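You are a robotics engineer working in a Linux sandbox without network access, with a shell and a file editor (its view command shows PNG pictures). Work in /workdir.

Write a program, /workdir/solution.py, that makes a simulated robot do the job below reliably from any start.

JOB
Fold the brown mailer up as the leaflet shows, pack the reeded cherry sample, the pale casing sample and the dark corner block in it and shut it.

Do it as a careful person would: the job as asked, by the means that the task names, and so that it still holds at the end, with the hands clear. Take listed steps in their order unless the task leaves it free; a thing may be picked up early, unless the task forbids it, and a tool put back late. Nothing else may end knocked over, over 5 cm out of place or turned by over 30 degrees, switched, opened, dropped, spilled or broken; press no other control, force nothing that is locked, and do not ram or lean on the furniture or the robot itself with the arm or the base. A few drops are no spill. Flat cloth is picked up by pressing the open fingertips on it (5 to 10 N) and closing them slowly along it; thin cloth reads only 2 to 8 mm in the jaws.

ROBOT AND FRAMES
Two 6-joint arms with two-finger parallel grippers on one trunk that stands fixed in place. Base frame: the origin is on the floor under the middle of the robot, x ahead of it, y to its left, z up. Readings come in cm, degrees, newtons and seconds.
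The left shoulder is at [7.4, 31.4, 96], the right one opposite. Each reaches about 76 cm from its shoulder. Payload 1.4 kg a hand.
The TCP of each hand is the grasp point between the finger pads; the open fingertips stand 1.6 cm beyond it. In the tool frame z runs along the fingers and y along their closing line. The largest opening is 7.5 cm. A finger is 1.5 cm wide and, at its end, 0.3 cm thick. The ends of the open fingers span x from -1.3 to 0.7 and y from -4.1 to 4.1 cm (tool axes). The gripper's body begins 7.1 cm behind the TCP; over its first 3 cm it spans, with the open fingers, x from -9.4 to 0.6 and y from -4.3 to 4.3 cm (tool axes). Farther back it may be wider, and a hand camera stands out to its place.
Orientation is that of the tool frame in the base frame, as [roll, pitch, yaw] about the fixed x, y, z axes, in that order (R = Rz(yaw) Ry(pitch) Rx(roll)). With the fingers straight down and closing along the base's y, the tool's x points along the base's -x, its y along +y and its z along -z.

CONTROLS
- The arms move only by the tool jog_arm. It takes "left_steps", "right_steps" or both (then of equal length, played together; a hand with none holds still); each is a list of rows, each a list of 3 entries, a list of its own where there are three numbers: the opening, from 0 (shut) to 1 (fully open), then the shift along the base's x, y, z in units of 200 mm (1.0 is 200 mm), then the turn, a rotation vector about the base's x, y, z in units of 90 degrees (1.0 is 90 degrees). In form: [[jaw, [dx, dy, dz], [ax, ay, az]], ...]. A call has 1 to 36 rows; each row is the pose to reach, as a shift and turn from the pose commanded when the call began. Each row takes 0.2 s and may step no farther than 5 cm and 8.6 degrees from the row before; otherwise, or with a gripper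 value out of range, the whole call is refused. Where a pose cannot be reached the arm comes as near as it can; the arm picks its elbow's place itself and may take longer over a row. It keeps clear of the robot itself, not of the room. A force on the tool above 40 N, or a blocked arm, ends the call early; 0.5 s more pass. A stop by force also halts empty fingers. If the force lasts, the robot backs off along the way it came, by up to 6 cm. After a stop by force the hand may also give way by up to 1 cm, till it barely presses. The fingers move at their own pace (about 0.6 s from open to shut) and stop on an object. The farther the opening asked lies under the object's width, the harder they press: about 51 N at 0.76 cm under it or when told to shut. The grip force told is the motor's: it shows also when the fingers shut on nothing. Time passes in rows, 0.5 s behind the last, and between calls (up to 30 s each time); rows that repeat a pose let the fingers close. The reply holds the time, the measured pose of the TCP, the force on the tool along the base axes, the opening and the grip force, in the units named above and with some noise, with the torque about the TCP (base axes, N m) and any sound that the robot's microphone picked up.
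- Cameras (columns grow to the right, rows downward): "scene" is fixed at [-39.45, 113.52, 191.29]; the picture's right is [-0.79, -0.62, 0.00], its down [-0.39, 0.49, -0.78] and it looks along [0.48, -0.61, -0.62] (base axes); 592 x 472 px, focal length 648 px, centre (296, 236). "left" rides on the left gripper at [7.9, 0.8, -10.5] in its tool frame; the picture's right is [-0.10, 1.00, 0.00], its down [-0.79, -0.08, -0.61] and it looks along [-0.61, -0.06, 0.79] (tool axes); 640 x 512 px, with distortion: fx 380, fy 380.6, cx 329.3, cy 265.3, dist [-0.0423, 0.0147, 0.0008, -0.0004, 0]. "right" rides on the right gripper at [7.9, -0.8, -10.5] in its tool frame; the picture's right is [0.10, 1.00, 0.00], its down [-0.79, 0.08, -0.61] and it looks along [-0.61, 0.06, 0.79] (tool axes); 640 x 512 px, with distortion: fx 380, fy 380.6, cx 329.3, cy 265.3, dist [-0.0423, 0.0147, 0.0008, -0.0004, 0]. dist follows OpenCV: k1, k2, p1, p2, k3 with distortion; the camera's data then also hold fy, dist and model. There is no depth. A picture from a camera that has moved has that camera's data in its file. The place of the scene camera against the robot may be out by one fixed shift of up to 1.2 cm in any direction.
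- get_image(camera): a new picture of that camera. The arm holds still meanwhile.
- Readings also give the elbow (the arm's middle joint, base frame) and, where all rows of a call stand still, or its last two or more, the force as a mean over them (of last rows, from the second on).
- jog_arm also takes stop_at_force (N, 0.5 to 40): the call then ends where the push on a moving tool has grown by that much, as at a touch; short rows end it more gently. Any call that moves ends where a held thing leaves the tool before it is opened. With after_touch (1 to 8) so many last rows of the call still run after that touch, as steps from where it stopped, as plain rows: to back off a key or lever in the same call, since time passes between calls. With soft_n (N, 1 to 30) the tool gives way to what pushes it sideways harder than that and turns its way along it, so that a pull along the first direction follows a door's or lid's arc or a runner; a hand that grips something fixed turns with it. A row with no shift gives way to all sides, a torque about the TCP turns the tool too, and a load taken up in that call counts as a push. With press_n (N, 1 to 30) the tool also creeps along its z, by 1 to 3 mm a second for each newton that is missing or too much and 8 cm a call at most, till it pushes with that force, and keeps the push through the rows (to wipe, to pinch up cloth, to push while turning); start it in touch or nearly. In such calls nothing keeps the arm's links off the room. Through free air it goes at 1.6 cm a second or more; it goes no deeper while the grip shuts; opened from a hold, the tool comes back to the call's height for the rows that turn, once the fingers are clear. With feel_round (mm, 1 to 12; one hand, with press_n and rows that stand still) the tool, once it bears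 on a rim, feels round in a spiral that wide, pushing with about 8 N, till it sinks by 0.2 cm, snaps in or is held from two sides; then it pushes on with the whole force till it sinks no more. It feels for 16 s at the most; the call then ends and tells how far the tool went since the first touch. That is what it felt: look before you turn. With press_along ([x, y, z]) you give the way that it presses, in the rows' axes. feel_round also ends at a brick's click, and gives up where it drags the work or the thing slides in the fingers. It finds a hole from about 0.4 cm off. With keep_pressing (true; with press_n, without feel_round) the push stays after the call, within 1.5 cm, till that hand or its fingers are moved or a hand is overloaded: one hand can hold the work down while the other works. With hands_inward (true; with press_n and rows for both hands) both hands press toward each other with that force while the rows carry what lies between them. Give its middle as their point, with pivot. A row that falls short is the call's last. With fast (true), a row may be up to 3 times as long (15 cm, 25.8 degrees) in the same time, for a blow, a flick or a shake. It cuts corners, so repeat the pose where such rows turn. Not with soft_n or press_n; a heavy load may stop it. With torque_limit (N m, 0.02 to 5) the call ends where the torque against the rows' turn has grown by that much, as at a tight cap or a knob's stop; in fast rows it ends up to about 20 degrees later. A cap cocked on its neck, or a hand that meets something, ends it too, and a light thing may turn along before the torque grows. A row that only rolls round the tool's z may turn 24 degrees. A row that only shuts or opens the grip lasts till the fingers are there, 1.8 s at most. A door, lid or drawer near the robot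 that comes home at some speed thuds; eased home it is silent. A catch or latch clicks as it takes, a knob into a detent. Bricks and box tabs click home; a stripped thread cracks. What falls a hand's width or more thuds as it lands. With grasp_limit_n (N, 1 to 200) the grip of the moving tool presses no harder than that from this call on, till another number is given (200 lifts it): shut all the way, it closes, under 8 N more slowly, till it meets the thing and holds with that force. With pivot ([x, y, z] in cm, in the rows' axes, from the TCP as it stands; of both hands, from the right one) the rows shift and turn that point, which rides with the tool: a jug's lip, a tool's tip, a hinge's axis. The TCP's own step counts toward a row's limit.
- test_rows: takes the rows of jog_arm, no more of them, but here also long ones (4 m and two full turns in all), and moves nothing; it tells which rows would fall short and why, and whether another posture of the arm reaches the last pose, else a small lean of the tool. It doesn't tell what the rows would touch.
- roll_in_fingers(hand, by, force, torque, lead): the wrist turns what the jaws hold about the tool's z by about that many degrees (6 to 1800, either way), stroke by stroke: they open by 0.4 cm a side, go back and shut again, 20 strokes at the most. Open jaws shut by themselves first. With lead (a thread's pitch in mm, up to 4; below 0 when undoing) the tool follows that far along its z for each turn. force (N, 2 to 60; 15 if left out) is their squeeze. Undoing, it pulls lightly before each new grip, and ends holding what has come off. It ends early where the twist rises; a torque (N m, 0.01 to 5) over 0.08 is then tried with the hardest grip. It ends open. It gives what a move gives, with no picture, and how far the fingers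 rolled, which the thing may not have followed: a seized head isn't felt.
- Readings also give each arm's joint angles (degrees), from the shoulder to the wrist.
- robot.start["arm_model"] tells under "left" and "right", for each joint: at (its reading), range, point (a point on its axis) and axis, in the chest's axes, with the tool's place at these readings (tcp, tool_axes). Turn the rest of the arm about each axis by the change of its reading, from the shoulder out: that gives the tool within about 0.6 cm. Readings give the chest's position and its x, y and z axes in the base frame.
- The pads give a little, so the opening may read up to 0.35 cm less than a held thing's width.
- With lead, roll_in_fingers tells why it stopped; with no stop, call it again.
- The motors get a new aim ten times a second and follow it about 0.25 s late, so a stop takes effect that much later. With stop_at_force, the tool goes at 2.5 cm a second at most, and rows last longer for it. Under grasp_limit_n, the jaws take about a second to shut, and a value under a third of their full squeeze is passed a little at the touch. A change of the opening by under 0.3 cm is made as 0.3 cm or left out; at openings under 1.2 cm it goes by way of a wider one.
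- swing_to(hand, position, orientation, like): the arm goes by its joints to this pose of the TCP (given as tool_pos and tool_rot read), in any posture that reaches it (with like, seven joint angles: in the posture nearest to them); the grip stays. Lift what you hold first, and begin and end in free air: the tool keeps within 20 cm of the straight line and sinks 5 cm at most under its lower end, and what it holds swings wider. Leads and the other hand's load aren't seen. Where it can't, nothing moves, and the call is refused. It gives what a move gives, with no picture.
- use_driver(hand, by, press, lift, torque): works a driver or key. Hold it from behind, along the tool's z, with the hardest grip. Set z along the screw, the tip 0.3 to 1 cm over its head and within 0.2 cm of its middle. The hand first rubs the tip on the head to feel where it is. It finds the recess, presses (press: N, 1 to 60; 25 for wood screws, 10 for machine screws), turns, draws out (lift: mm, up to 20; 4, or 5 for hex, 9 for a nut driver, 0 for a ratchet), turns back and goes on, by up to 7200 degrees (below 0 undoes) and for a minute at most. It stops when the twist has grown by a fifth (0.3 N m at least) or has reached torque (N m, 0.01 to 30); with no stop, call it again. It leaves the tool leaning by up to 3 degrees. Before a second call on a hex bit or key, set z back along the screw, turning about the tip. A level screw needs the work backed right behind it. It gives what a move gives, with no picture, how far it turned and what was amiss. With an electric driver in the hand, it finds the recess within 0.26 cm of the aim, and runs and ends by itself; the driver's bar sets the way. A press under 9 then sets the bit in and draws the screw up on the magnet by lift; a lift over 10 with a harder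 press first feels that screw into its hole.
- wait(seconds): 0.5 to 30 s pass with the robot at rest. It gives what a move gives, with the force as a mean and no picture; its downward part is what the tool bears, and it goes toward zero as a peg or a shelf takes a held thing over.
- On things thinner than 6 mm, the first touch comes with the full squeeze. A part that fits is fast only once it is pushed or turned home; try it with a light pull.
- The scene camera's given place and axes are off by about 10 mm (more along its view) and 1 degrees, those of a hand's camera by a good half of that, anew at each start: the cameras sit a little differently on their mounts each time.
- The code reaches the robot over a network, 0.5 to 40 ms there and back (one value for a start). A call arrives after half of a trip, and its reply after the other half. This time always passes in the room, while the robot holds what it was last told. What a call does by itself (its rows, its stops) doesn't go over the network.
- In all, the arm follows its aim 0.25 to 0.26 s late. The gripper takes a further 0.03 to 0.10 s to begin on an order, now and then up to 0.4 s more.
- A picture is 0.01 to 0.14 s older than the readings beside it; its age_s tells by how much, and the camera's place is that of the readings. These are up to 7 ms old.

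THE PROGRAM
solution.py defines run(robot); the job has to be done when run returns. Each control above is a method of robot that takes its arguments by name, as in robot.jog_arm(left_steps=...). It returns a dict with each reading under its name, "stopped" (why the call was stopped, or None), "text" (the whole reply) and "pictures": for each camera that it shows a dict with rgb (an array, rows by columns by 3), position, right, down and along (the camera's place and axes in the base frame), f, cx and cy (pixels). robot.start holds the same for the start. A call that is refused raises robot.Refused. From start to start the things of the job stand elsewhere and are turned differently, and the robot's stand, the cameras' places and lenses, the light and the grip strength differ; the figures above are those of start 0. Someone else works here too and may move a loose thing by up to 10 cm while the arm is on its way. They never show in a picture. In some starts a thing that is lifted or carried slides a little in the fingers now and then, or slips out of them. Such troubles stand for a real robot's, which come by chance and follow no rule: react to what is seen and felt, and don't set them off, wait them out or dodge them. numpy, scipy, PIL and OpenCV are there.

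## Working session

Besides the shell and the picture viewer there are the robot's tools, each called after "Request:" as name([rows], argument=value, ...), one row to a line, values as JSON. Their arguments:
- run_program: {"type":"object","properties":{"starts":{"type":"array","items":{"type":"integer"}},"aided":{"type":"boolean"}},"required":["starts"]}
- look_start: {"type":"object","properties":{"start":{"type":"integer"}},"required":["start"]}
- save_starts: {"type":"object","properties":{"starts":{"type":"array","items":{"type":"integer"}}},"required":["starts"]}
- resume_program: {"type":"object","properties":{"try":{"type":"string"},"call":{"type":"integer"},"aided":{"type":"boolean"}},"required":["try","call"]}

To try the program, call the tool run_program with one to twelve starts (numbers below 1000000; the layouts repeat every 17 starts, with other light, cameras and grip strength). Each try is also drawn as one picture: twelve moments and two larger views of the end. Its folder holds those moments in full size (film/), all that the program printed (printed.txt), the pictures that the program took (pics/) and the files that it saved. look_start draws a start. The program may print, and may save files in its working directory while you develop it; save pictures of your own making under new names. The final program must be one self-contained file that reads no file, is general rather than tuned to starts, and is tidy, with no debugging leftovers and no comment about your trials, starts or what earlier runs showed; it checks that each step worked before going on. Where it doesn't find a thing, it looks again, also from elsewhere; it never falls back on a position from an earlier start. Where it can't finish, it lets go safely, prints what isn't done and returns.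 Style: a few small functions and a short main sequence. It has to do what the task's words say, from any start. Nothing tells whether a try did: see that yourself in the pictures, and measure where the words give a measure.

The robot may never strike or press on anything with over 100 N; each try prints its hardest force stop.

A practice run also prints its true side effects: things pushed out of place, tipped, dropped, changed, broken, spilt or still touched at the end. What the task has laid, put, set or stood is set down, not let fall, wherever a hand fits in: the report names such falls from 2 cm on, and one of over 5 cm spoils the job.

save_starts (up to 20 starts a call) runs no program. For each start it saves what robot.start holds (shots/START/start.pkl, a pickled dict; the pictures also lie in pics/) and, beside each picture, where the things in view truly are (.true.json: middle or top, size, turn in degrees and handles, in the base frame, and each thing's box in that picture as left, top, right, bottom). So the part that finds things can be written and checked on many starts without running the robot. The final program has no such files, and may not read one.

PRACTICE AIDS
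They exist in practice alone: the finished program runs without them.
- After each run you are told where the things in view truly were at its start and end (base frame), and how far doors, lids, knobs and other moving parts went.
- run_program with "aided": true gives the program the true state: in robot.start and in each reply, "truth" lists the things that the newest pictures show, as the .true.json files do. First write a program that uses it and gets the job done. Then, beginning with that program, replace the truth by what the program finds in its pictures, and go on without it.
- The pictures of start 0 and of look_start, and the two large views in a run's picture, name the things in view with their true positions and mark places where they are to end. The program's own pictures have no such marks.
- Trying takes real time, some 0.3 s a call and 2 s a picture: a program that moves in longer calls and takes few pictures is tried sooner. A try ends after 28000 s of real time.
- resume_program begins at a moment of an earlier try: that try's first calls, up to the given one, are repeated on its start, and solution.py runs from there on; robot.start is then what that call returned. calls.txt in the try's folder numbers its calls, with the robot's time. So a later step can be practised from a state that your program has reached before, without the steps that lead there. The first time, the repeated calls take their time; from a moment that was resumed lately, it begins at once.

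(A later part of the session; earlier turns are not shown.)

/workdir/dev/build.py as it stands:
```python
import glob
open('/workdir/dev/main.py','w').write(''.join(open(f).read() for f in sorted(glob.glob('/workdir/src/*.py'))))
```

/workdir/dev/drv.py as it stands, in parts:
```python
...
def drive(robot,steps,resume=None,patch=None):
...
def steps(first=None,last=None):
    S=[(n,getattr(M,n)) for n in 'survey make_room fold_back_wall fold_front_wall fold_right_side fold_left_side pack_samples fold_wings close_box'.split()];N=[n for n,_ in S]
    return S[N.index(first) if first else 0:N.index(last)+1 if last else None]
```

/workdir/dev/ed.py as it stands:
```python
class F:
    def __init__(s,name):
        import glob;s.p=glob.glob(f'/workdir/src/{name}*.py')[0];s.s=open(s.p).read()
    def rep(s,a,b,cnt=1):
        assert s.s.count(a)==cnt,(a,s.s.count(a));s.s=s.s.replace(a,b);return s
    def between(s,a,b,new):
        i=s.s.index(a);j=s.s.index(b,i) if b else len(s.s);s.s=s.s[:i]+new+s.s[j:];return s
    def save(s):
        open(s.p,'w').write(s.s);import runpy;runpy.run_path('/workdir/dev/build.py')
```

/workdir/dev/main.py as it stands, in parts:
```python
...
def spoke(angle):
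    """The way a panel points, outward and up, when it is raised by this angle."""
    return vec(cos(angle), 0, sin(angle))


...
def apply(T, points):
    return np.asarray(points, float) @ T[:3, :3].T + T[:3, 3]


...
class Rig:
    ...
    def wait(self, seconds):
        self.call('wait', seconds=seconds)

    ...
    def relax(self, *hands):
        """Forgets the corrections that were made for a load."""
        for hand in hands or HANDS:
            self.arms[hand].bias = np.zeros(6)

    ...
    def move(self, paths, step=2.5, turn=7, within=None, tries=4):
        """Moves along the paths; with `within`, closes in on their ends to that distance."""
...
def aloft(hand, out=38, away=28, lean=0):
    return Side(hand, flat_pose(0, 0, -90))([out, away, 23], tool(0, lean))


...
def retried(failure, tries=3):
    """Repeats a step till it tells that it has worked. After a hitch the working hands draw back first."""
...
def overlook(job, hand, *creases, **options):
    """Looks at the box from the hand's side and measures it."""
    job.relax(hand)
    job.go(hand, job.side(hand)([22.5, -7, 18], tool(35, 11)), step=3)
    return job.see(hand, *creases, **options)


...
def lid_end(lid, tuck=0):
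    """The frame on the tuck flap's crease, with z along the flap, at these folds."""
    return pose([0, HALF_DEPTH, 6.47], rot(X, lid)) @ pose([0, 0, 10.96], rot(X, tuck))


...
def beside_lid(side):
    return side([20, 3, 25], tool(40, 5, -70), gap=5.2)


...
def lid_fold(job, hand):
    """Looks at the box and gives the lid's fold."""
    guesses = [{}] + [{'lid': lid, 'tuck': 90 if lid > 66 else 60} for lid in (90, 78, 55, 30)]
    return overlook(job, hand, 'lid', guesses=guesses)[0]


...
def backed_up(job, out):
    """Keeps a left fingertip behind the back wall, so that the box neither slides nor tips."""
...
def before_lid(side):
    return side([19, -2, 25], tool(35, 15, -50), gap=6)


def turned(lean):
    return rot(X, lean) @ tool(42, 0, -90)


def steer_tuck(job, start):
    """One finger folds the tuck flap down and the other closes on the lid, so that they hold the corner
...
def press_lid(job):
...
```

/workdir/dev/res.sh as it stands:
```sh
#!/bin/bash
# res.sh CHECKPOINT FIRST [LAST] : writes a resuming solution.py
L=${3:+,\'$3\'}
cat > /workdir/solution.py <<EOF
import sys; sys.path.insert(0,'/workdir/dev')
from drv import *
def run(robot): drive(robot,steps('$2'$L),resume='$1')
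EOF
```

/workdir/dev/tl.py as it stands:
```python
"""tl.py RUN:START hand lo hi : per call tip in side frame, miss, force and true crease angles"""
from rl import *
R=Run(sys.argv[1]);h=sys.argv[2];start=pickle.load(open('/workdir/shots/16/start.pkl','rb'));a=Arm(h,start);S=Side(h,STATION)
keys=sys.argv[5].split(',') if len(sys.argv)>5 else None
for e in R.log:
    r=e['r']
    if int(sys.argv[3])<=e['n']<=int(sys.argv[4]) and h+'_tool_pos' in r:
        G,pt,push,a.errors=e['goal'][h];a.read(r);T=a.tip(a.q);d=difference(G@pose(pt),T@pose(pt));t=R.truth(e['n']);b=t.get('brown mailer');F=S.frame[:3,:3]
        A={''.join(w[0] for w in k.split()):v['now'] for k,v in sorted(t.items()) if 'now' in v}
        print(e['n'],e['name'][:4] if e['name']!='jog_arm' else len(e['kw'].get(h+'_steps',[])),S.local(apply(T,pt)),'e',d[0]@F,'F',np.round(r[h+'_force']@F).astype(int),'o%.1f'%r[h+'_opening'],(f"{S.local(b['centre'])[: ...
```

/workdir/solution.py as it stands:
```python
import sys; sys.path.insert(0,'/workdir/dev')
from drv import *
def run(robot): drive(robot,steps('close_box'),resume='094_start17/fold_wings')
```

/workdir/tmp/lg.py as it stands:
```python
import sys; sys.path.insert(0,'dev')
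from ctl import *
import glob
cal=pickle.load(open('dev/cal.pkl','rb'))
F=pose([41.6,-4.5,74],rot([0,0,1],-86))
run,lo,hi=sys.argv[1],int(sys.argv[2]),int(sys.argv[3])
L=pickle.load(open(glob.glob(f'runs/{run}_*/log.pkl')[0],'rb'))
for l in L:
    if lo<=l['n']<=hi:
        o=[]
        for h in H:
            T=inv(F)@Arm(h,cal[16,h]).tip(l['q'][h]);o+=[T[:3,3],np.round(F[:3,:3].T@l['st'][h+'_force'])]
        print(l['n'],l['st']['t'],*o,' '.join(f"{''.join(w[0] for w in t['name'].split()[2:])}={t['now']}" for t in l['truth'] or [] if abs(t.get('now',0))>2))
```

```bash
cd /workdir; python dev/lg.py 96:17; python dev/tl.py 96:17 right 496 535 bw,l,tf
```

```text
467 l 70/43/42/19/56 42.5,0.3 -88.7 | 42.6,0.4,74.1 -90 t0 l=-1/- | lwt=83 rwt=84
474 r 63/63 42.7,0.2 -89.5 | 42.4,0.4,74.1 -89 t0 l=-1/- t=3/- | lwt=83
495 r 57/59/55/58/57/55 42.9,0.7 -87.7 | 42.7,1.0,74.1 -87 t0 l=-2/- t=61/59 | lwt=83
495 done crease_tuck True [0.0, 0.0]
498 l 77/48/48/22/78 42.7,0.9 -86.4 | 42.7,1.0,74.1 -87 t0 l=-1/- | lwt=83 rwt=84 tf=59
518 STOPPED stopped in row 1 (right hand): the held thing left the tool; the commanded pose is now the measured one
534 r 44/75/74/58/38 41.4,0.9 -83.5 | 41.4,1.1,74.1 -83 t0 l=86/88 | lwt=83 rwt=84
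534 done shut_lid True [0.0, 0.0]
535 STEP close_box real 163
496 0 [22.2 -7.2 17.8] e [-0.2 -0.1 -0.2] F [-2  0  1] o0.0 [-1.  -0.3] -87 t0 l=-1 tf=59  
497 0 [22.2 -7.2 17.8] e [-0.2 -0.1 -0.2] F [-2  0  1] o0.0 [-1.  -0.3] -87 t0 tf=59  
499 0 [22.2 -7.2 17.8] e [-0.1 -0.1 -0.2] F [-1 -1  1] o0.0 [-1.  -0.3] -87 t0 bw=90 l=-1 tf=59  
500 0 [22.2 -7.2 17.8] e [-0.1 -0.1 -0.2] F [-1  0  2] o0.0 [-0.9 -0.4] -87 t0 bw=90 l=-1 tf=59  
501 0 [22.2 -7.2 17.8] e [-0.1 -0.1 -0.2] F [-1 -1  0] o0.0 [-0.9 -0.5] -86 t0 bw=90 l=-1 tf=59  
502 14 [10.1  1.2 23.8] e [ 0.  -0.1 -0.2] F [0 0 1] o6.0 [-0.9 -0.5] -86 t0 bw=90 l=-1 tf=59  
503 7 [-0.9  3.  20. ] e [ 0.2  0.1 -0.4] F [-3  7  2] o6.0 [-0.9 -0.5] -86 t0 bw=90 l=-1 tf=59  
504 2 [-1.   2.9 20.2] e [ 0.1 -0.1 -0.2] F [0 2 0] o6.0 [-0.9 -0.5] -86 t0 bw=90 l=-1 tf=59  
505 10 [-1.4  1.3 16.7] e [-0.4 -0.3  1.1] F [ 2 -7  3] o6.0 [-0.9 -0.5] -86 t0 bw=91 l=9 tf=99  
506 2 [-1.3  1.4 16.4] e [-0.3 -0.2  0.7] F [ 0 -4  4] o6.0 [-0.9 -0.5] -86 t0 bw=91 l=9 tf=107  
507 2 [-1.3  1.4 15.9] e [-0.3 -0.3  0.3] F [ 1 -6  5] o6.0 [-0.9 -0.5] -86 t0 bw=91 l=10 tf=115  
508 2 [-1.3  1.4 15.9] e [-0.3 -0.2  0.3] F [ 1 -5  6] o6.0 [-0.9 -0.5] -86 t0 bw=91 l=10 tf=115  
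509 2 [-1.3  1.6 15.8] e [-0.3 -0.   0.2] F [ 3 -9  4] o6.0 [-0.9 -0.5] -86 t0 bw=91 l=9 tf=118  
510 3 [-1.1  1.9 15.2] e [-0.1  0.1 -0.2] F [-3  5  5] o3.4 [-0.9 -0.4] -86 t0 bw=91 l=6 tf=128  
511 5 [-1.   0.5 13.9] e [-0.1  0.6 -0.4] F [-2  7  2] o3.3 [-0.9 -0.4] -86 t0 bw=91 l=12 tf=134  
512 2 [-0.7  0.5 13.9] e [ 0.1  0.6 -0.4] F [-3  4  2] o3.3 [-0.8 -0.5] -86 t0 bw=91 l=12 tf=134  
513 2 [-0.8  0.4 14. ] e [ 0.1  0.5 -0.4] F [ 1 -3 -1] o3.4 [-0.7 -0.6] -86 t0 bw=91 l=12 tf=133  
514 5 [-0.5 -0.8 13. ] e [0.3 1.  0.1] F [-2  4  5] o3.3 [-0.4 -0.8] -87 t0 bw=91 l=18 tf=136  
515 2 [-0.5 -1.  13. ] e [0.3 0.8 0.1] F [-3  4  2] o3.4 [-0.4 -0.9] -87 t0 bw=91 l=19 tf=136  
516 2 [-0.5 -1.1 13. ] e [0.3 0.6 0.1] F [-1  4  2] o3.4 [-0.4 -1. ] -87 t0 bw=91 l=19 tf=136  
517 5 [-0.4 -2.4 11.6] e [0.3 0.7 0.4] F [-1  3  4] o3.4 [-0.4 -1. ] -87 t0 bw=91 l=32 tf=136  
518 2 [-0.5 -2.1 11.8] e [0.2 0.9 0.6] F [ 0 -1  2] o3.4 [-0.5 -0.9] -87 t0 bw=91 l=30 tf=137 stopped in row 1 (right hand): 
519 2 [-0.5 -2.6 11.4] e [0.2 0.4 0.2] F [2 0 7] o3.4 [-0.5 -1. ] -87 t0 bw=91 l=33 tf=135  
520 2 [-0.5 -2.7 11.2] e [0.2 0.3 0.1] F [ 4 -2  6] o3.4 [-0.5 -1. ] -87 t0 bw=91 l=34 tf=135  
521 5 [-0.4 -4.   8.7] e [ 0.3 -0.2 -0.5] F [-1  2  4] o3.4 [-0.5 -1. ] -87 t0 bw=91 l=55 tf=134  
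522 2 [-0.4 -4.   8.8] e [ 0.3 -0.1 -0.4] F [0 1 0] o3.4 [-0.5 -1. ] -87 t0 bw=91 l=55 tf=134  
523 2 [-0.3 -3.9  8.8] e [ 0.4 -0.  -0.4] F [ 1  0 -1] o3.4 [-0.5 -1. ] -87 t0 bw=91 l=55 tf=134  
524 7 [-0.5 -4.3  6.2] e [ 0.1 -0.1  0.1] F [ 2 -1  7] o3.7 [-0.7 -0.4] -87 t0 bw=91 l=74 tf=125  
525 14 [-0.4 -4.1  7.7] e [ 0.3 -1.2 -1. ] F [-2  2  0] o6.0 [-0.5 -2.1] -85 t0 bw=91 l=83 tf=96  
526 6 [-0.3 -4.5  6.2] e [ 0.4 -1.4 -0.4] F [ 4 -3 18] o6.0 [-0.5 -2.2] -84 t0 bw=91 l=92 tf=88  
527 2 [-0.5 -4.1  6.3] e [ 0.2 -0.9 -0.4] F [ 6 -8 18] o5.9 [-0.8 -1.9] -84 t0 bw=91 l=92 tf=88  
528 2 [-0.7 -3.7  6.3] e [ 0.  -0.6 -0.4] F [ 5 -7 17] o5.9 [-1.  -1.6] -83 t0 bw=91 l=92 tf=88  
529 wait [-0.7 -3.7  6.3] e [-0.  -0.6 -0.4] F [ 5 -5 16] o5.9 [-1.1 -1.6] -83 t0 bw=91 l=92 tf=88  
530 7 [-0.9 -2.5 13.4] e [-0.1 -0.5 -0.4] F [ 0  0 -2] o5.9 [-1.1 -1.6] -83 t0 bw=91 l=88 tf=92  
531 0 [-0.9 -2.5 13.4] e [-0.1 -0.5 -0.4] F [ 0  0 -2] o5.9 [-1.1 -1.6] -83 t0 bw=91 l=88 tf=92  
532 15 [22.  -6.4 17.6] e [-0.  -0.5 -0.4] F [-1 -4 -1] o0.0 [-1.1 -1.6] -83 t0 bw=91  
533 swin [21.9 -6.  17.9] e [-0.1 -0.1 -0.1] F [ 0 -3 -1] o0.0 [-1.1 -1.6] -83 t0 bw=91  
535 12 [ 38.  -15.   23.2] e [-0.   0.   0.2] F [ 0  0 -1] o0.0 [-1.1 -1.6] -83 t0 l=88 tf=92  
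```

```bash
cd /workdir; cat > tmp/e1.py <<'E'
import sys;sys.path.insert(0,'/workdir/dev')
from ed import F
e=F('e')
e.rep("lid - 12 + (125 - tuck) / 3, 46)","lid - 12 + (118 - tuck) / 3, 46)")
e.rep("for tuck in (60, 75, 90, 105, 120)]","for tuck in (60, 75, 90, 105, 115)]")
e.rep("at(start + 3, 125)","at(start + 3, 118)")
e.rep("""[*range(start + 16, 68, 13), 74]:
        job.go('right', at(lid, 125, force=.5 + lid / 50), step=.5, turn=3, within=.35, tries=2)
""","""[*range(start + 16, 68, 13), 72]:
        job.go('right', at(lid, 118, force=.5 + lid / 50), step=.5, turn=3, within=.4, tries=2)
    job.relax('right')
""").save()
E
python tmp/e1.py; dev/res.sh 094_start2/fold_wings close_box
```

```text
(no output)
```

Request:
resume_program(try="094_start2", call=447, aided=true)

```text
start 2: the program ran to its end; ended at 971 s after 61 calls; force stops 0; side effects: none; picture: runs/097_start2/film.png
truly, at the start (base frame, cm): brown mailer middle [42.9, -18.8, 74.1], turned -111.0 degrees; reeded cherry sample middle [66.4, 21.1, 74.9], turned 87.0 degrees; brown mailer inside top [43.2, -19.0, 74.3], turned -111.0 degrees; pale casing sample middle [56.7, 12.7, 74.9], turned 16.0 degrees; dark corner block middle [37.6, -54.4, 74.9], turned -91.0 degrees; brown mailer front wall middle [34.7, -15.6, 74.1], turned to 0.0 degrees (shut 90.0, open 0.0); brown mailer right front ear middle [30.4, -26.8, 74.1], turned to -0.0 degrees (shut 90.0, open 0.0); brown mailer right outer wall middle [38.1, -30.9, 74.1], turned to -0.0 degrees (shut 90.0, open 0.0); brown mailer left front ear middle [39.2, -4.5, 74.1], turned to -0.0 degrees (shut 90.0, open 0.0); brown mailer right wall top middle [36.9, -34.2, 74.1], turned to 0.0 degrees (shut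 90.0, open 0.0); brown mailer right inner wall middle [35.6, -37.3, 74.1], turned to 0.0 degrees (shut 90.0, open 0.0); brown mailer left outer wall middle [47.6, -6.7, 74.1], turned to -0.0 degrees (shut 90.0, open 0.0); brown mailer back wall middle [51.1, -22.0, 74.1], turned to -0.0 degrees (shut 90.0, open 0.0); brown mailer right back ear middle [46.6, -33.1, 74.1], turned to 0.0 degrees (shut 90.0, open 0.0); brown mailer left wall top middle [48.9, -3.5, 74.1], turned to 0.0 degrees (shut 90.0, open 0.0); brown mailer left back ear middle [55.3, -10.8, 74.1], turned to 0.0 degrees (shut 90.0, open 0.0)
truly, at the end (base frame, cm): brown mailer middle [42.0, 0.2, 74.1], turned -83.0 degrees; reeded cherry sample middle [41.3, 6.3, 75.2], turned 91.0 degrees; brown mailer inside top [42.4, 0.3, 74.3], turned -83.0 degrees; pale casing sample middle [42.3, -6.0, 75.2], turned 97.0 degrees; dark corner block middle [41.8, -0.1, 75.2], turned -84.0 degrees; brown mailer left wall top middle [41.0, 9.7, 80.5], turned to 83.2 degrees (shut 90.0, open 0.0); brown mailer right wall top middle [43.1, -9.2, 80.5], turned to 85.8 degrees (shut 90.0, open 0.0); brown mailer left outer wall middle [40.9, 10.0, 77.3], turned to 89.6 degrees (shut 90.0, open 0.0); brown mailer left inner wall middle [41.0, 9.3, 77.4], turned to 96.1 degrees (shut 90.0, open 0.0); brown mailer left lid wing middle [41.2, 8.9, 77.9], turned to 89.1 degrees (shut 90.0, open 0.0); brown mailer right outer wall middle [43.2, -9.6, 77.3], turned to 89.6 degrees (shut 90.0, open 0.0); brown mailer right inner wall middle [43.1, -8.8, 77.4], turned to 93.6 degrees (shut 90.0, open 0.0); brown mailer right lid wing middle [43.2, -8.4, 77.9], turned to 89.8 degrees (shut 90.0, open 0.0); brown mailer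 right back ear middle [46.2, -8.9, 77.1], turned to 89.5 degrees (shut 90.0, open 0.0); brown mailer front wall middle [36.4, -0.4, 77.3], turned to 89.4 degrees (shut 90.0, open 0.0); brown mailer tuck flap middle [36.7, -0.4, 77.2], turned to 88.1 degrees (shut 90.0, open 0.0)
truly, parts that move: brown mailer front wall turns from 90 (shut) to 0 (open) degrees: 0 at the start, -0.7 to 90.2 on the way, 89.4 at the end; brown mailer right front ear turns from 90 (shut) to 0 (open) degrees: -0 at the start, -0 to 143.4 on the way, 89.5 at the end; brown mailer right outer wall turns from 90 (shut) to 0 (open) degrees: -0 at the start, -0 to 90.4 on the way, 89.6 at the end; brown mailer left front ear turns from 90 (shut) to 0 (open) degrees: -0 at the start, -0.7 to 147.4 on the way, 89.5 at the end; brown mailer right wall top turns from 90 (shut) to 0 (open) degrees: 0 at the start, -0.3 to 147.1 on the way, 85.8 at the end; brown mailer right inner wall turns from 90 (shut) to 0 (open) degrees: 0 at the start, 0 to 101.4 on the way, 93.6 at the end; brown mailer left outer wall turns from 90 (shut) to 0 (open) degrees: -0 at the start, -0.4 to 90.4 on the way, 89.6 at the end; brown mailer back wall turns from 90 (shut) to 0 (open) degrees: -0 at the start, -0 to 161 on the way, 90.9 at the end
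close_box 508; real 135 sim 971
```

```bash
cd /workdir; python dev/lg.py 97:2; python dev/tl.py 97:2 right 476 525 bw,l,tf
```

```text
449 l 69/52/51/23/34 42.1,0.6 -87.1 | 43.1,0.2,74.1 -90 t0 l=-1/- | lwt=83 rwt=85
454 r 57/56 42.2,-0. -87.5 | 42.6,0.1,74.1 -87 t0 l=-1/- t=1/- | lwt=83
470 r 60/61/53/60/59/55 42.4,0.2 -86.2 | 42.9,0.4,74.1 -86 t0 l=-3/- t=61/59 | lwt=83
470 done crease_tuck True [0.0, 0.0]
473 l 69/55/54/26/70 42.,0.7 -83.6 | 42.9,0.4,74.1 -86 t0 l=-1/- | lwt=83 rwt=86
495 STOPPED stopped in row 5 (right hand): the held thing left the tool; the commanded pose is now the measured one
507 r 46/78/78/60/40 41.3,0.2 -83.2 | 42.0,0.2,74.1 -83 t0 l=86/- | lwt=83 rwt=86
507 done shut_lid True [0.0, 0.0]
508 STEP close_box real 135
476 0 [22.8 -6.9 17.7] e [-0.  -0.  -0.3] F [0 0 2] o0.0 [-0.3 -0.6] -85 t0 bw=90 l=-1 tf=59  
477 15 [10.3  1.2 23.9] e [ 0.1  0.  -0.1] F [0 0 0] o6.0 [-0.3 -0.6] -84 t0 bw=90 l=-1 tf=59  
478 7 [-0.9  2.2 20. ] e [ 0.2  0.  -0.4] F [-3  9  1] o6.0 [-0.3 -0.7] -84 t0 bw=90 l=-1 tf=59  
479 2 [-1.   2.1 20.2] e [ 0.  -0.1 -0.2] F [0 1 0] o6.0 [-0.3 -0.7] -84 t0 bw=90 l=-1 tf=59  
480 10 [-1.1  0.5 17. ] e [-0.2 -0.3  1.1] F [ 3 -8  2] o6.0 [-0.3 -0.7] -84 t0 bw=91 l=9 tf=96  
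481 2 [-1.1  0.6 16.6] e [-0.2 -0.2  0.7] F [ 2 -5  6] o6.0 [-0.3 -0.7] -84 t0 bw=91 l=9 tf=103  
482 2 [-1.1  0.6 16.3] e [-0.2 -0.2  0.3] F [ 1 -6  4] o6.0 [-0.3 -0.7] -84 t0 bw=91 l=10 tf=110  
483 2 [-1.1  0.6 16.1] e [-0.2 -0.2  0.2] F [ 0 -3  6] o6.0 [-0.3 -0.7] -84 t0 bw=91 l=10 tf=113  
484 2 [-1.1  0.7 16.1] e [-0.2 -0.2  0.2] F [0 0 8] o6.0 [-0.3 -0.7] -84 t0 bw=91 l=10 tf=114  
485 3 [-1.1  0.6 15.2] e [-0.2 -0.2 -0.6] F [-2  6  4] o3.6 [-0.3 -0.7] -84 t0 bw=91 l=6 tf=126  
486 5 [-0.8 -0.6 14.2] e [-0.1  0.5 -0.4] F [-3  5  4] o3.5 [-0.3 -0.7] -84 t0 bw=91 l=11 tf=130  
487 2 [-0.7 -0.5 14.2] e [-0.   0.6 -0.4] F [0 0 1] o3.5 [-0.3 -0.7] -84 t0 bw=91 l=11 tf=130  
488 2 [-0.7 -0.6 14.3] e [ 0.   0.5 -0.4] F [-1  4 -1] o3.5 [-0.2 -0.7] -84 t0 bw=91 l=11 tf=129  
489 5 [-0.4 -2.  13.3] e [0.1 0.8 0.2] F [-1  5  3] o3.5 [ 0.1 -1.1] -85 t0 bw=91 l=19 tf=131  
490 2 [-0.4 -2.3 13.3] e [0.1 0.5 0.1] F [-2  4  3] o3.5 [ 0.2 -1.1] -85 t0 bw=91 l=20 tf=130  
491 2 [-0.4 -2.3 13.2] e [0.1 0.5 0.1] F [ 2 -2  4] o3.5 [ 0.2 -1.2] -84 t0 bw=91 l=20 tf=130  
492 5 [-0.2 -3.6 11.7] e [0.2 0.5 0.4] F [-1  3  3] o3.5 [ 0.2 -1.2] -84 t0 bw=91 l=33 tf=130  
493 2 [-0.2 -3.8 11.5] e [0.1 0.3 0.2] F [1 1 6] o3.6 [ 0.2 -1.2] -84 t0 bw=91 l=34 tf=130  
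494 2 [-0.2 -3.8 11.5] e [0.1 0.3 0.2] F [ 4 -2  4] o3.6 [ 0.2 -1.2] -84 t0 bw=91 l=34 tf=130  
495 5 [-0.2 -4.4  9.9] e [0.  0.5 0.7] F [1 0 1] o3.5 [-0.  -1.1] -84 t0 bw=91 l=46 tf=131 stopped in row 5 (right hand): 
496 1 [-0.2 -4.9  9.2] e [ 0.1  0.1 -0. ] F [1 1 6] o3.6 [-0.  -1.1] -84 t0 bw=91 l=51 tf=130  
497 6 [-0.2 -5.4  6.4] e [ 0.1 -0.1  0.1] F [ 1 -2  8] o3.9 [-0.2 -0.4] -84 t0 bw=91 l=73 tf=118  
498 14 [-0.  -3.4  8.2] e [ 0.4  0.1 -0.6] F [-1  4  1] o6.0 [-0.1 -0.9] -83 t0 bw=91 l=80 tf=98  
499 6 [ 0.3 -4.1  6.3] e [ 0.7 -0.3 -0.3] F [ 3 -3 16] o6.0 [ 0.1 -1.3] -84 t0 bw=91 l=92 tf=88  
500 2 [ 0.3 -4.1  6.4] e [ 0.6 -0.2 -0.3] F [ 6 -5 18] o6.0 [ 0.1 -1.3] -84 t0 bw=91 l=92 tf=88  
501 2 [-0.1 -3.8  6.4] e [ 0.3  0.  -0.3] F [ 5 -4 16] o6.0 [-0.2 -1. ] -83 t0 bw=91 l=92 tf=88  
502 wait [-0.1 -3.8  6.4] e [ 0.3  0.  -0.3] F [ 5 -4 16] o6.0 [-0.2 -1. ] -83 t0 bw=91 l=92 tf=88  
503 7 [-0.4 -3.  13.4] e [ 0.1 -0.3 -0.5] F [-1 -3 -2] o6.0 [-0.2 -1. ] -83 t0 bw=91 l=92 tf=88  
504 0 [-0.4 -3.  13.4] e [ 0.1 -0.3 -0.5] F [ 0  0 -2] o6.0 [-0.2 -1. ] -83 t0 l=92 tf=88  
505 15 [22.6 -5.7 17.5] e [ 0.1 -0.3 -0.5] F [ 0  0 -1] o0.0 [-0.2 -1. ] -83 t0   
506 swin [22.5 -5.8 17.5] e [ 0.  -0.3 -0.5] F [ 1  0 -2] o0.0 [-0.2 -1. ] -83 t0   
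508 11 [ 38.  -15.   23.1] e [0.  0.  0.1] F [0 4 1] o0.0 [-0.2 -1. ] -83 t0   
```

```bash
cd /workdir; python - <<'E'
import sys;sys.path.insert(0,'/workdir/dev')
from ed import F
F('e').rep("lid_fold(job, 'right') > 84","lid_fold(job, 'right') > 82").save()
E
cat > solution.py <<'E'
import sys; sys.path.insert(0,'/workdir/dev')
from drv import *
def patch(job,spy):
    st,le=M.steer_tuck,M.lid_end
    def first(job,start):
        M.lid_end=lambda lid,tuck=0: le(lid,min(tuck,80));st(job,start);M.lid_end=le;M.steer_tuck=st
    M.steer_tuck=first
def run(robot): drive(robot,steps('close_box'),resume='094_start2/fold_wings',patch=patch)
E
```

```text
(no output)
```

Request:
resume_program(try="094_start2", call=447, aided=true)

```text
start 2: the program ran to its end; ended at 1063 s after 103 calls; force stops 0; side effects: none; picture: runs/098_start2/film.png
truly, at the start (base frame, cm): brown mailer middle [42.9, -18.8, 74.1], turned -111.0 degrees; reeded cherry sample middle [66.4, 21.1, 74.9], turned 87.0 degrees; brown mailer inside top [43.2, -19.0, 74.3], turned -111.0 degrees; pale casing sample middle [56.7, 12.7, 74.9], turned 16.0 degrees; dark corner block middle [37.6, -54.4, 74.9], turned -91.0 degrees; brown mailer front wall middle [34.7, -15.6, 74.1], turned to 0.0 degrees (shut 90.0, open 0.0); brown mailer right front ear middle [30.4, -26.8, 74.1], turned to -0.0 degrees (shut 90.0, open 0.0); brown mailer right outer wall middle [38.1, -30.9, 74.1], turned to -0.0 degrees (shut 90.0, open 0.0); brown mailer left front ear middle [39.2, -4.5, 74.1], turned to -0.0 degrees (shut 90.0, open 0.0); brown mailer right wall top middle [36.9, -34.2, 74.1], turned to 0.0 degrees (shut 90.0, open 0.0); brown mailer right inner wall middle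 [35.6, -37.3, 74.1], turned to 0.0 degrees (shut 90.0, open 0.0); brown mailer left outer wall middle [47.6, -6.7, 74.1], turned to -0.0 degrees (shut 90.0, open 0.0); brown mailer back wall middle [51.1, -22.0, 74.1], turned to -0.0 degrees (shut 90.0, open 0.0); brown mailer right back ear middle [46.6, -33.1, 74.1], turned to 0.0 degrees (shut 90.0, open 0.0); brown mailer left wall top middle [48.9, -3.5, 74.1], turned to 0.0 degrees (shut 90.0, open 0.0); brown mailer left back ear middle [55.3, -10.8, 74.1], turned to 0.0 degrees (shut 90.0, open 0.0)
truly, at the end (base frame, cm): brown mailer middle [44.9, 2.5, 74.1], turned -54.0 degrees; reeded cherry sample middle [41.7, 7.8, 75.2], turned 123.0 degrees; brown mailer inside top [45.2, 2.7, 74.3], turned -54.0 degrees; pale casing sample middle [48.3, -3.1, 75.2], turned 127.0 degrees; dark corner block middle [44.9, 2.2, 75.2], turned -56.0 degrees; brown mailer left wall top middle [39.3, 10.2, 80.5], turned to 83.4 degrees (shut 90.0, open 0.0); brown mailer left lid wing middle [39.4, 9.3, 81.6], turned to 88.2 degrees (shut 90.0, open 0.0); brown mailer left outer wall middle [39.1, 10.4, 77.3], turned to 89.6 degrees (shut 90.0, open 0.0); brown mailer left inner wall middle [39.5, 9.8, 77.4], turned to 95.9 degrees (shut 90.0, open 0.0); brown mailer right lid wing middle [49.8, -4.8, 81.6], turned to 88.7 degrees (shut 90.0, open 0.0); brown mailer right wall top middle [50.5, -5.2, 80.5], turned to 88.3 degrees (shut 90.0, open 0.0); brown mailer tuck flap middle [39.8, -1.2, 85.8], turned to 49.1 degrees (shut 90.0, open 0.0); brown mailer lid middle [45.7, 3.0, 83.5], turned to 54.8 degrees (shut 90.0, open 0.0); brown mailer right outer wall middle [50.7, -5.5, 77.3], turned to 89.6 degrees (shut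 90.0, open 0.0); brown mailer back wall middle [49.4, 5.8, 77.3], turned to 91.2 degrees (shut 90.0, open 0.0); brown mailer right inner wall middle [50.3, -4.9, 77.4], turned to 91.1 degrees (shut 90.0, open 0.0)
truly, parts that move: brown mailer front wall turns from 90 (shut) to 0 (open) degrees: 0 at the start, 0 to 91.2 on the way, 90.9 at the end; brown mailer right front ear turns from 90 (shut) to 0 (open) degrees: -0 at the start, -0 to -0 on the way, -0 at the end; brown mailer right outer wall turns from 90 (shut) to 0 (open) degrees: -0 at the start, -0 to 89.6 on the way, 89.6 at the end; brown mailer left front ear turns from 90 (shut) to 0 (open) degrees: -0 at the start, -0 to -0 on the way, -0 at the end; brown mailer right wall top turns from 90 (shut) to 0 (open) degrees: 0 at the start, 0 to 88.3 on the way, 88.3 at the end; brown mailer right inner wall turns from 90 (shut) to 0 (open) degrees: 0 at the start, 0 to 93.9 on the way, 91.1 at the end; brown mailer left outer wall turns from 90 (shut) to 0 (open) degrees: -0 at the start, -0 to 89.6 on the way, 89.6 at the end; brown mailer back wall turns from 90 (shut) to 0 (open) degrees: -0 at the start, -0 to 91.2 on the way, 91.2 at the end
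FAIL 550 Trouble('the lid does not stay shut')
real 234 sim 1063
```

```bash
cd /workdir; python dev/lg.py 98:2; python dev/tl.py 98:2 right 490 580 bw,l,tf
```

```text
449 l 69/51/49/21/33 42.1,0.6 -87.1 | 43.1,0.2,74.1 -90 t0 l=-1/- | lwt=83 rwt=85
454 r 59/59 42.2,-0. -87.4 | 42.6,0.2,74.1 -87 t0 l=-1/- t=1/- | lwt=83
470 r 57/57/53/56/57/53 42.6,0.4 -85.7 | 43.0,0.5,74.1 -86 t0 l=-3/- t=61/59 | lwt=83
470 done crease_tuck True [0.0, 0.0]
473 l 75/56/54/28/42 42.3,0.6 -84.0 | 43.0,0.5,74.1 -86 t0 l=-1/- | lwt=83 rwt=86 tf=59
500 r 18/47/73/75/20 42.6,1.1 -80.7 | 43.2,1.3,74.1 -82 t0 l=53/54 | lwt=83 rwt=86
502 l 77/59/65/77/79 42.,2. -82.1 | 43.2,1.3,74.1 -82 t0 l=54/54 | lwt=83 rwt=86 tf=50
526 r 59/36/62/60/60/56/34/57/57/57 44.6,2.2 -68.8 | 44.2,2.0,74.1 -67 t0 l=59/55 | lwt=83 tf=49
528 l 70/44/69/80/26 42.7,2.2 -67.1 | 44.2,2.0,74.1 -67 t0 l=55/55 | lwt=83 tf=49
550 r 68/33/71/68/68 45.,2.6 -56.2 | 44.9,2.5,74.1 -54 t0 l=58/55 | lwt=83 tf=49
550   trouble in shut_lid the lid does not stay shut
550 Traceback (most recent call last):
  drv.py", line 65, in drive
  main.py", line 1567, in close_box
  drv.py", line 42, in g
  main.py", line 704, in repeated
main.Trouble: the lid does not stay shut
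490 2 [ 0.4 -7.4  6.4] e [ 0.3 -0.1 -0.3] F [0 0 3] o4.1 [-0.5 -0.1] -84 t0 bw=91 l=75 tf=76  
491 2 [ 0.4 -7.3  6.6] e [ 0.4  0.  -0.2] F [-1 -2 -4] o4.1 [-0.5 -0.1] -84 t0 bw=91 l=75 tf=76  
492 14 [ 0.  -3.3  8.3] e [ 0.4 -0.1 -0.4] F [-2  3  2] o6.0 [-0.5  0. ] -84 t0 bw=91 l=80 tf=59  
493 6 [ 0.1 -3.7  7. ] e [ 0.4 -0.1  0.3] F [ 4 -3 16] o6.0 [-0.6  0. ] -83 t0 bw=91 l=87 tf=42  
494 2 [ 0.  -3.6  6.9] e [ 0.3 -0.1  0.3] F [ 6 -4 19] o6.0 [-0.7  0.1] -83 t0 bw=91 l=87 tf=40  
495 2 [-0.6 -3.3  6.9] e [-0.3  0.3  0.3] F [ 6 -5 16] o6.0 [-1.4  0.4] -82 t0 bw=91 l=87 tf=39  
496 wait [-0.6 -3.3  6.9] e [-0.3  0.3  0.2] F [ 5 -4 16] o6.0 [-1.4  0.4] -82 t0 bw=91 l=87 tf=38  
497 7 [-0.5 -2.5 13.8] e [-0.  -0.1 -0. ] F [-1  0 -3] o6.0 [-1.3  0.3] -82 t0 bw=91 l=55 tf=50  
498 0 [-0.4 -2.5 13.8] e [-0.  -0.1 -0. ] F [ 0  0 -2] o6.0 [-1.3  0.2] -82 t0 bw=91 l=54 tf=50  
499 15 [22.4 -5.4 17.8] e [-0.1 -0.  -0.2] F [-2 -5 -1] o0.0 [-1.3  0.2] -82 t0 bw=91 l=54  
501 0 [22.5 -5.4 17.7] e [ 0.  -0.  -0.3] F [-1 -4  0] o0.0 [-1.3  0.2] -82 t0 l=54 tf=50  
503 0 [22.6 -5.3 17.7] e [ 0.1 -0.  -0.3] F [-1 -2  0] o0.0 [-1.3  0.2] -82 t0 bw=91 l=54 tf=50  
504 0 [22.6 -5.3 17.7] e [ 0.1 -0.  -0.3] F [ 0 -3 -1] o0.0 [-1.3 -0.1] -81 t0 bw=91 l=54 tf=50  
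505 0 [22.6 -5.3 17.7] e [ 0.1  0.  -0.3] F [-2 -3 -1] o0.0 [-1.3 -0.1] -80 t0 bw=91 l=54 tf=50  
506 0 [22.6 -5.3 17.8] e [ 0.1  0.  -0.2] F [-1 -3 -1] o0.0 [-1.3 -0.1] -80 t0 bw=91 l=54 tf=50  
507 15 [ 8.9  1.4 23.8] e [ 0.1 -0.1 -0.2] F [ 1 -5 -2] o6.0 [-1.3 -0.1] -80 t0 bw=91 l=54 tf=50  
508 8 [-0.9 -7.9 12.8] e [0.1 0.  0. ] F [ 0 -1  2] o6.0 [-1.3 -0.1] -80 t0 bw=91 l=54 tf=50  
509 10 [-0.9 -6.2  7.8] e [ 0.5 -0.9 -1.2] F [ 2 -6  0] o6.0 [-1.4  0.5] -77 t0 bw=91 l=69 tf=85  
510 2 [-0.9 -5.7  8.1] e [ 0.5 -0.5 -0.8] F [ 1 -2 -1] o6.0 [-1.4  0.6] -76 t0 bw=91 l=68 tf=88  
511 2 [-1.1 -5.5  8.5] e [ 0.3 -0.3 -0.4] F [ 1 -2 -1] o6.0 [-1.4  0.7] -75 t0 bw=91 l=68 tf=89  
512 2 [-1.3 -5.4  8.7] e [ 0.1 -0.2 -0.2] F [ 2 -3 -1] o6.0 [-1.4  0.8] -74 t0 bw=91 l=69 tf=89  
513 2 [-1.4 -5.2  9. ] e [-0.  0.  0.] F [-1 -1 -1] o6.0 [-1.5  0.9] -74 t0 bw=91 l=68 tf=88  
514 3 [-1.4 -4.8  9.1] e [0.  0.3 0.2] F [ 3 -2  5] o3.5 [-1.4  1.6] -71 t0 bw=91 l=74 tf=75  
515 5 [-1.5 -5.   6.9] e [-0.1  0.3  0.7] F [ 4 -3  6] o3.8 [-1.6  1.7] -71 t0 bw=91 l=84 tf=70  
516 2 [-1.6 -4.9  6.9] e [-0.3  0.4  0.6] F [ 5 -5  6] o3.8 [-1.7  1.8] -71 t0 bw=91 l=84 tf=70  
517 2 [-1.7 -4.8  6.9] e [-0.3  0.5  0.6] F [ 5 -7  8] o3.8 [-1.7  1.9] -71 t0 bw=91 l=84 tf=70  
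518 14 [-1.1 -3.8  8. ] e [ 0.5 -0.2 -0.7] F [-1  4  0] o6.0 [-1.5  1.2] -68 t0 bw=91 l=83 tf=59  
519 6 [-1.1 -4.   7. ] e [ 0.5 -0.2  0.3] F [ 5 -3 18] o6.0 [-1.7  1.3] -68 t0 bw=91 l=87 tf=40  
520 2 [-1.4 -3.8  7. ] e [0.2 0.  0.3] F [ 7 -8 18] o6.0 [-2.   1.4] -68 t0 bw=91 l=87 tf=37  
521 2 [-1.4 -3.8  7. ] e [0.2 0.  0.3] F [ 8 -5 21] o6.0 [-2.   1.4] -68 t0 bw=91 l=87 tf=35  
522 wait [-1.4 -3.8  6.9] e [0.1 0.  0.3] F [ 7 -6 20] o6.0 [-2.   1.4] -68 t0 bw=91 l=87 tf=33  
523 7 [-1.7 -2.8 13.7] e [ 0.1 -0.1 -0.2] F [ 0  0 -1] o6.0 [-2.   1.3] -67 t0 bw=91 l=55 tf=49  
524 0 [-1.7 -2.8 13.7] e [ 0.1 -0.1 -0.1] F [ 0  0 -3] o6.0 [-2.   1.2] -67 t0 bw=91 l=55 tf=49  
525 15 [21.2 -5.  17.9] e [-0.  -0.2 -0.1] F [-2 -6 -2] o0.0 [-2.   1.2] -67 t0 bw=91 l=55 tf=49  
527 0 [21.2 -5.  17.9] e [-0.  -0.1 -0.1] F [-1 -3 -1] o0.0 [-2.   1.2] -67 t0 bw=91 l=55 tf=49  
529 0 [21.3 -5.  17.9] e [-0.  -0.1 -0.1] F [-1 -2  0] o0.0 [-2.   1.2] -67 t0 bw=91 l=55 tf=49  
530 0 [21.3 -5.  17.9] e [ 0.  -0.1 -0.1] F [-1 -2 -1] o0.0 [-1.8  0.8] -65 t0 bw=91 l=55 tf=49  
531 0 [21.3 -4.9 17.9] e [ 0.  -0.1 -0.1] F [-1 -3  0] o0.0 [-1.8  0.8] -65 t0 bw=91 l=55 tf=49  
532 15 [ 7.5  5.1 23.9] e [-0.1  0.2 -0.1] F [  3 -10  -4] o6.0 [-1.8  0.8] -65 t0 bw=91 l=55 tf=49  
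533 8 [ 0.5 -6.6 12.6] e [-0.1  0.2  0. ] F [0 0 1] o6.0 [-1.8  0.8] -65 t0 bw=91 l=55 tf=49  
534 10 [-0.2 -4.8  7.9] e [ 0.4 -0.6 -0.8] F [ 1 -4  0] o6.0 [-2.4  1.3] -62 t0 bw=91 l=68 tf=89  
535 2 [-0.2 -4.6  8.2] e [ 0.3 -0.3 -0.5] F [ 0 -1 -2] o6.0 [-2.4  1.3] -61 t0 bw=91 l=68 tf=90  
536 2 [-0.5 -4.5  8.5] e [ 0.1 -0.2 -0.2] F [ 3 -3  0] o6.0 [-2.4  1.5] -61 t0 bw=91 l=68 tf=89  
537 2 [-0.4 -4.2  8.6] e [ 0.2  0.  -0.1] F [ 2 -3 -1] o6.0 [-2.4  1.5] -60 t0 bw=91 l=68 tf=89  
538 3 [-0.7 -3.8  8.9] e [-0.1  0.2  0.2] F [ 2 -1  3] o3.5 [-2.5  2.4] -56 t0 bw=91 l=73 tf=74  
539 5 [-0.5 -4.1  6.7] e [0.  0.2 0.4] F [ 4 -7  7] o3.8 [-2.6  2.4] -56 t0 bw=91 l=84 tf=69  
540 2 [-0.6 -4.1  6.7] e [-0.1  0.2  0.4] F [ 5 -6  7] o3.8 [-2.6  2.4] -56 t0 bw=91 l=84 tf=69  
541 2 [-0.6 -4.1  6.7] e [-0.1  0.2  0.4] F [ 5 -7  7] o3.8 [-2.6  2.4] -56 t0 bw=91 l=84 tf=69  
542 14 [-0.9 -2.8  8. ] e [ 0.3 -0.2 -0.7] F [-2  3  0] o6.0 [-2.4  2. ] -55 t0 bw=91 l=83 tf=59  
543 6 [-0.6 -3.2  7.1] e [ 0.5 -0.3  0.4] F [ 5 -3 19] o6.0 [-2.3  1.8] -54 t0 bw=91 l=86 tf=50  
544 2 [-0.8 -3.1  7. ] e [ 0.3 -0.1  0.3] F [ 6 -6 17] o6.0 [-2.5  1.9] -54 t0 bw=91 l=87 tf=39  
545 2 [-0.8 -3.1  6.9] e [ 0.3 -0.1  0.3] F [ 7 -6 21] o6.0 [-2.5  1.9] -54 t0 bw=91 l=87 tf=36  
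546 wait [-0.8 -3.1  6.9] e [ 0.3 -0.1  0.2] F [ 7 -4 20] o6.0 [-2.5  1.9] -54 t0 bw=91 l=87 tf=33  
547 7 [-1.4 -1.7 13.7] e [ 0.2  0.1 -0.1] F [ 0  0 -2] o6.0 [-2.5  1.9] -54 t0 bw=91 l=55 tf=49  
548 0 [-1.4 -1.8 13.7] e [ 0.1  0.  -0.2] F [ 0  0 -1] o6.0 [-2.5  1.9] -54 t0 bw=91 l=55 tf=49  
549 15 [21.   2.  18.1] e [-0.3 -0.1  0.1] F [-1 -1 -1] o0.0 [-2.5  1.9] -54 t0 bw=91 l=55 tf=49  
```

```bash
cd /workdir; cat > tmp/e1.py <<'E'
import sys;sys.path.insert(0,'/workdir/dev')
from ed import F
e=F('e')
e.between("def lid_fold(job, hand):","@contextlib",'''def lid_folds(job, hand, *creases):
    """Looks at the box and measures its lid, wherever that has sprung to."""
    guesses = [{}] + [{'lid': lid, 'tuck': 90 if lid > 66 else 55} for lid in (90, 78, 55, 30, 0)]
    return overlook(job, hand, 'lid', *creases, guesses=guesses)


''')
e.rep("    lid_fold(job, 'left')\n","    lid_folds(job, 'left')\n")
e.between("@retried('the tuck flap does","def before_lid",'''@retried('the tuck flap does not stay folded')
def crease_tuck(job):
    """The right hand pinches the tuck flap, sets the lid upright by it and pre-folds it."""
    def at(lid, tuck, back=0, gap=0, down=0):
        R = rot(X, min(lid + tuck, 89))
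        return side(apply(lid_end(lid, tuck), [3.5, 0, 3]) + back * R @ spoke(45), R @ SLANT_IN, -down * Z, gap)

    start = lid_folds(job, 'right', 'tuck')
    side = job.side('right')
    job.go('right', beside_lid(side), at(*start, 7, 5.2), within=.3)
    job.go('right', at(*start, 0, 5.2), within=.2)
    job.go('right', *[at(*start, 0, gap) for gap in (3.75, 2.25, 1.1, 0, 0, 0)])
    for stages in np.linspace(start, (-1, 60), 6)[1:], [(-6, 75), (-12, 90)], [(-15, 100), (-18, 107)]:
        job.go('right', *[at(*folds, down=2) for folds in stages], step=1, turn=5, within=.3, tries=2)
    job.wait(SET_TIME)
    job.relax('right')
    job.go('right', at(-15, 100), at(-10, 85), at(-5, 70), *[at(-3, 65, 0, 3)] * 3, at(-3, 65, 7, 3), step=1.5, turn=5)
    job.go('right', before_lid(side))
    lid, tuck = lid_folds(job, 'right', 'tuck')
    return lid < 25 and tuck > 40


''')
e.between("def press_lid(job):","# ---------------------------------------------------------------- the job",'''def press_lid(job, tucked_in):
    side = job.side('right')

    def on_top(lid, gap=6, down=0, off=.2):
        return side(apply(lid_end(lid), [0, off, -2.46]), turned(15), -down * Z, gap, pad(gap, .5))

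    if tucked_in:
        job.go('right', before_lid(side), on_top(72, 4.5, off=5))
    else:
        steer_tuck(job)
    job.go('right', on_top(74, 4.5, 3), on_top(76, down=3), step=.4, turn=3)
    job.go('right', on_top(82, down=6), on_top(90, down=10), step=.4, within=.3, tries=2)
    job.wait(8)
    job.relax('right')
    job.go('right', on_top(88, down=3), on_top(80), on_top(80, off=6))


@retried('the lid does not stay shut')
def shut_lid(job):
    """Brings the tuck flap in and presses the lid down; with its flaps inside it stays there."""
    if not (tucked_in := job.mailer.folds['lid'] > 66):
        with backed_up(job, 7):
            crease_tuck(job)
    with backed_up(job, 3.5):
        press_lid(job, tucked_in)
    return lid_folds(job, 'right')[0] > 82


def close_box(job):
    shut_lid(job)
    job.move({hand: [aloft(hand)] for hand in HANDS})


''')
e.rep("def steer_tuck(job, start):","def steer_tuck(job):")
e.rep('''swings the flap in behind the front wall."""
    side = job.side('right')
''','''swings the flap in behind the front wall."""
    side, start = job.side('right'), max(round(job.mailer.folds['lid']), 0)
''').save()
E
python tmp/e1.py; sed -i 's/def first(job,start)/def first(job)/; s/st(job,start)/st(job)/' solution.py
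```

```text
(no output)
```

Request:
resume_program(try="094_start2", call=447, aided=true)

```text
start 2: the program ran to its end; ended at 1013 s after 74 calls; force stops 0; side effects: none; picture: runs/099_start2/film.png
truly, at the start (base frame, cm): brown mailer middle [42.9, -18.8, 74.1], turned -111.0 degrees; reeded cherry sample middle [66.4, 21.1, 74.9], turned 87.0 degrees; brown mailer inside top [43.2, -19.0, 74.3], turned -111.0 degrees; pale casing sample middle [56.7, 12.7, 74.9], turned 16.0 degrees; dark corner block middle [37.6, -54.4, 74.9], turned -91.0 degrees; brown mailer front wall middle [34.7, -15.6, 74.1], turned to 0.0 degrees (shut 90.0, open 0.0); brown mailer right front ear middle [30.4, -26.8, 74.1], turned to -0.0 degrees (shut 90.0, open 0.0); brown mailer right outer wall middle [38.1, -30.9, 74.1], turned to -0.0 degrees (shut 90.0, open 0.0); brown mailer left front ear middle [39.2, -4.5, 74.1], turned to -0.0 degrees (shut 90.0, open 0.0); brown mailer right wall top middle [36.9, -34.2, 74.1], turned to 0.0 degrees (shut 90.0, open 0.0); brown mailer right inner wall middle [35.6, -37.3, 74.1], turned to 0.0 degrees (shut 90.0, open 0.0); brown mailer left outer wall middle [47.6, -6.7, 74.1], turned to -0.0 degrees (shut 90.0, open 0.0); brown mailer back wall middle [51.1, -22.0, 74.1], turned to -0.0 degrees (shut 90.0, open 0.0); brown mailer right back ear middle [46.6, -33.1, 74.1], turned to 0.0 degrees (shut 90.0, open 0.0); brown mailer left wall top middle [48.9, -3.5, 74.1], turned to 0.0 degrees (shut 90.0, open 0.0); brown mailer left back ear middle [55.3, -10.8, 74.1], turned to 0.0 degrees (shut 90.0, open 0.0)
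truly, at the end (base frame, cm): brown mailer middle [42.7, 0.9, 74.1], turned -81.0 degrees; reeded cherry sample middle [41.9, 6.8, 75.2], turned 94.0 degrees; brown mailer inside top [43.1, 0.9, 74.3], turned -81.0 degrees; pale casing sample middle [43.4, -5.3, 75.2], turned 100.0 degrees; dark corner block middle [42.6, 0.6, 75.2], turned -81.0 degrees; brown mailer left wall top middle [41.2, 10.3, 80.5], turned to 83.1 degrees (shut 90.0, open 0.0); brown mailer left lid wing middle [40.9, 9.5, 81.7], turned to 88.2 degrees (shut 90.0, open 0.0); brown mailer left outer wall middle [41.1, 10.6, 77.3], turned to 89.6 degrees (shut 90.0, open 0.0); brown mailer left inner wall middle [41.2, 9.9, 77.4], turned to 96.2 degrees (shut 90.0, open 0.0); brown mailer lid middle [43.7, 1.0, 83.6], turned to 54.5 degrees (shut 90.0, open 0.0); brown mailer back wall middle [48.2, 1.8, 77.3], turned to 91.2 degrees (shut 90.0, open 0.0); brown mailer tuck flap middle [36.6, -0.1, 85.8], turned to 50.8 degrees (shut 90.0, open 0.0); brown mailer front wall middle [37.2, 0.0, 77.3], turned to 90.9 degrees (shut 90.0, open 0.0); brown mailer right lid wing middle [43.8, -7.8, 81.7], turned to 89.8 degrees (shut 90.0, open 0.0); brown mailer right wall top middle [44.3, -8.5, 80.5], turned to 85.7 degrees (shut 90.0, open 0.0); brown mailer right outer wall middle [44.4, -8.8, 77.3], turned to 89.6 degrees (shut 90.0, open 0.0)
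truly, parts that move: brown mailer front wall turns from 90 (shut) to 0 (open) degrees: 0 at the start, 0 to 91.2 on the way, 90.9 at the end; brown mailer right front ear turns from 90 (shut) to 0 (open) degrees: -0 at the start, -0 to -0 on the way, -0 at the end; brown mailer right outer wall turns from 90 (shut) to 0 (open) degrees: -0 at the start, -0 to 89.6 on the way, 89.6 at the end; brown mailer left front ear turns from 90 (shut) to 0 (open) degrees: -0 at the start, -0 to -0 on the way, -0 at the end; brown mailer right wall top turns from 90 (shut) to 0 (open) degrees: 0 at the start, 0 to 85.7 on the way, 85.7 at the end; brown mailer right inner wall turns from 90 (shut) to 0 (open) degrees: 0 at the start, 0 to 93.9 on the way, 93.6 at the end; brown mailer left outer wall turns from 90 (shut) to 0 (open) degrees: -0 at the start, -0 to 89.6 on the way, 89.6 at the end; brown mailer back wall turns from 90 (shut) to 0 (open) degrees: -0 at the start, -0 to 91.2 on the way, 91.2 at the end
FAIL 521 Trouble('the tuck flap does not stay folded')
real 193 sim 1013
```

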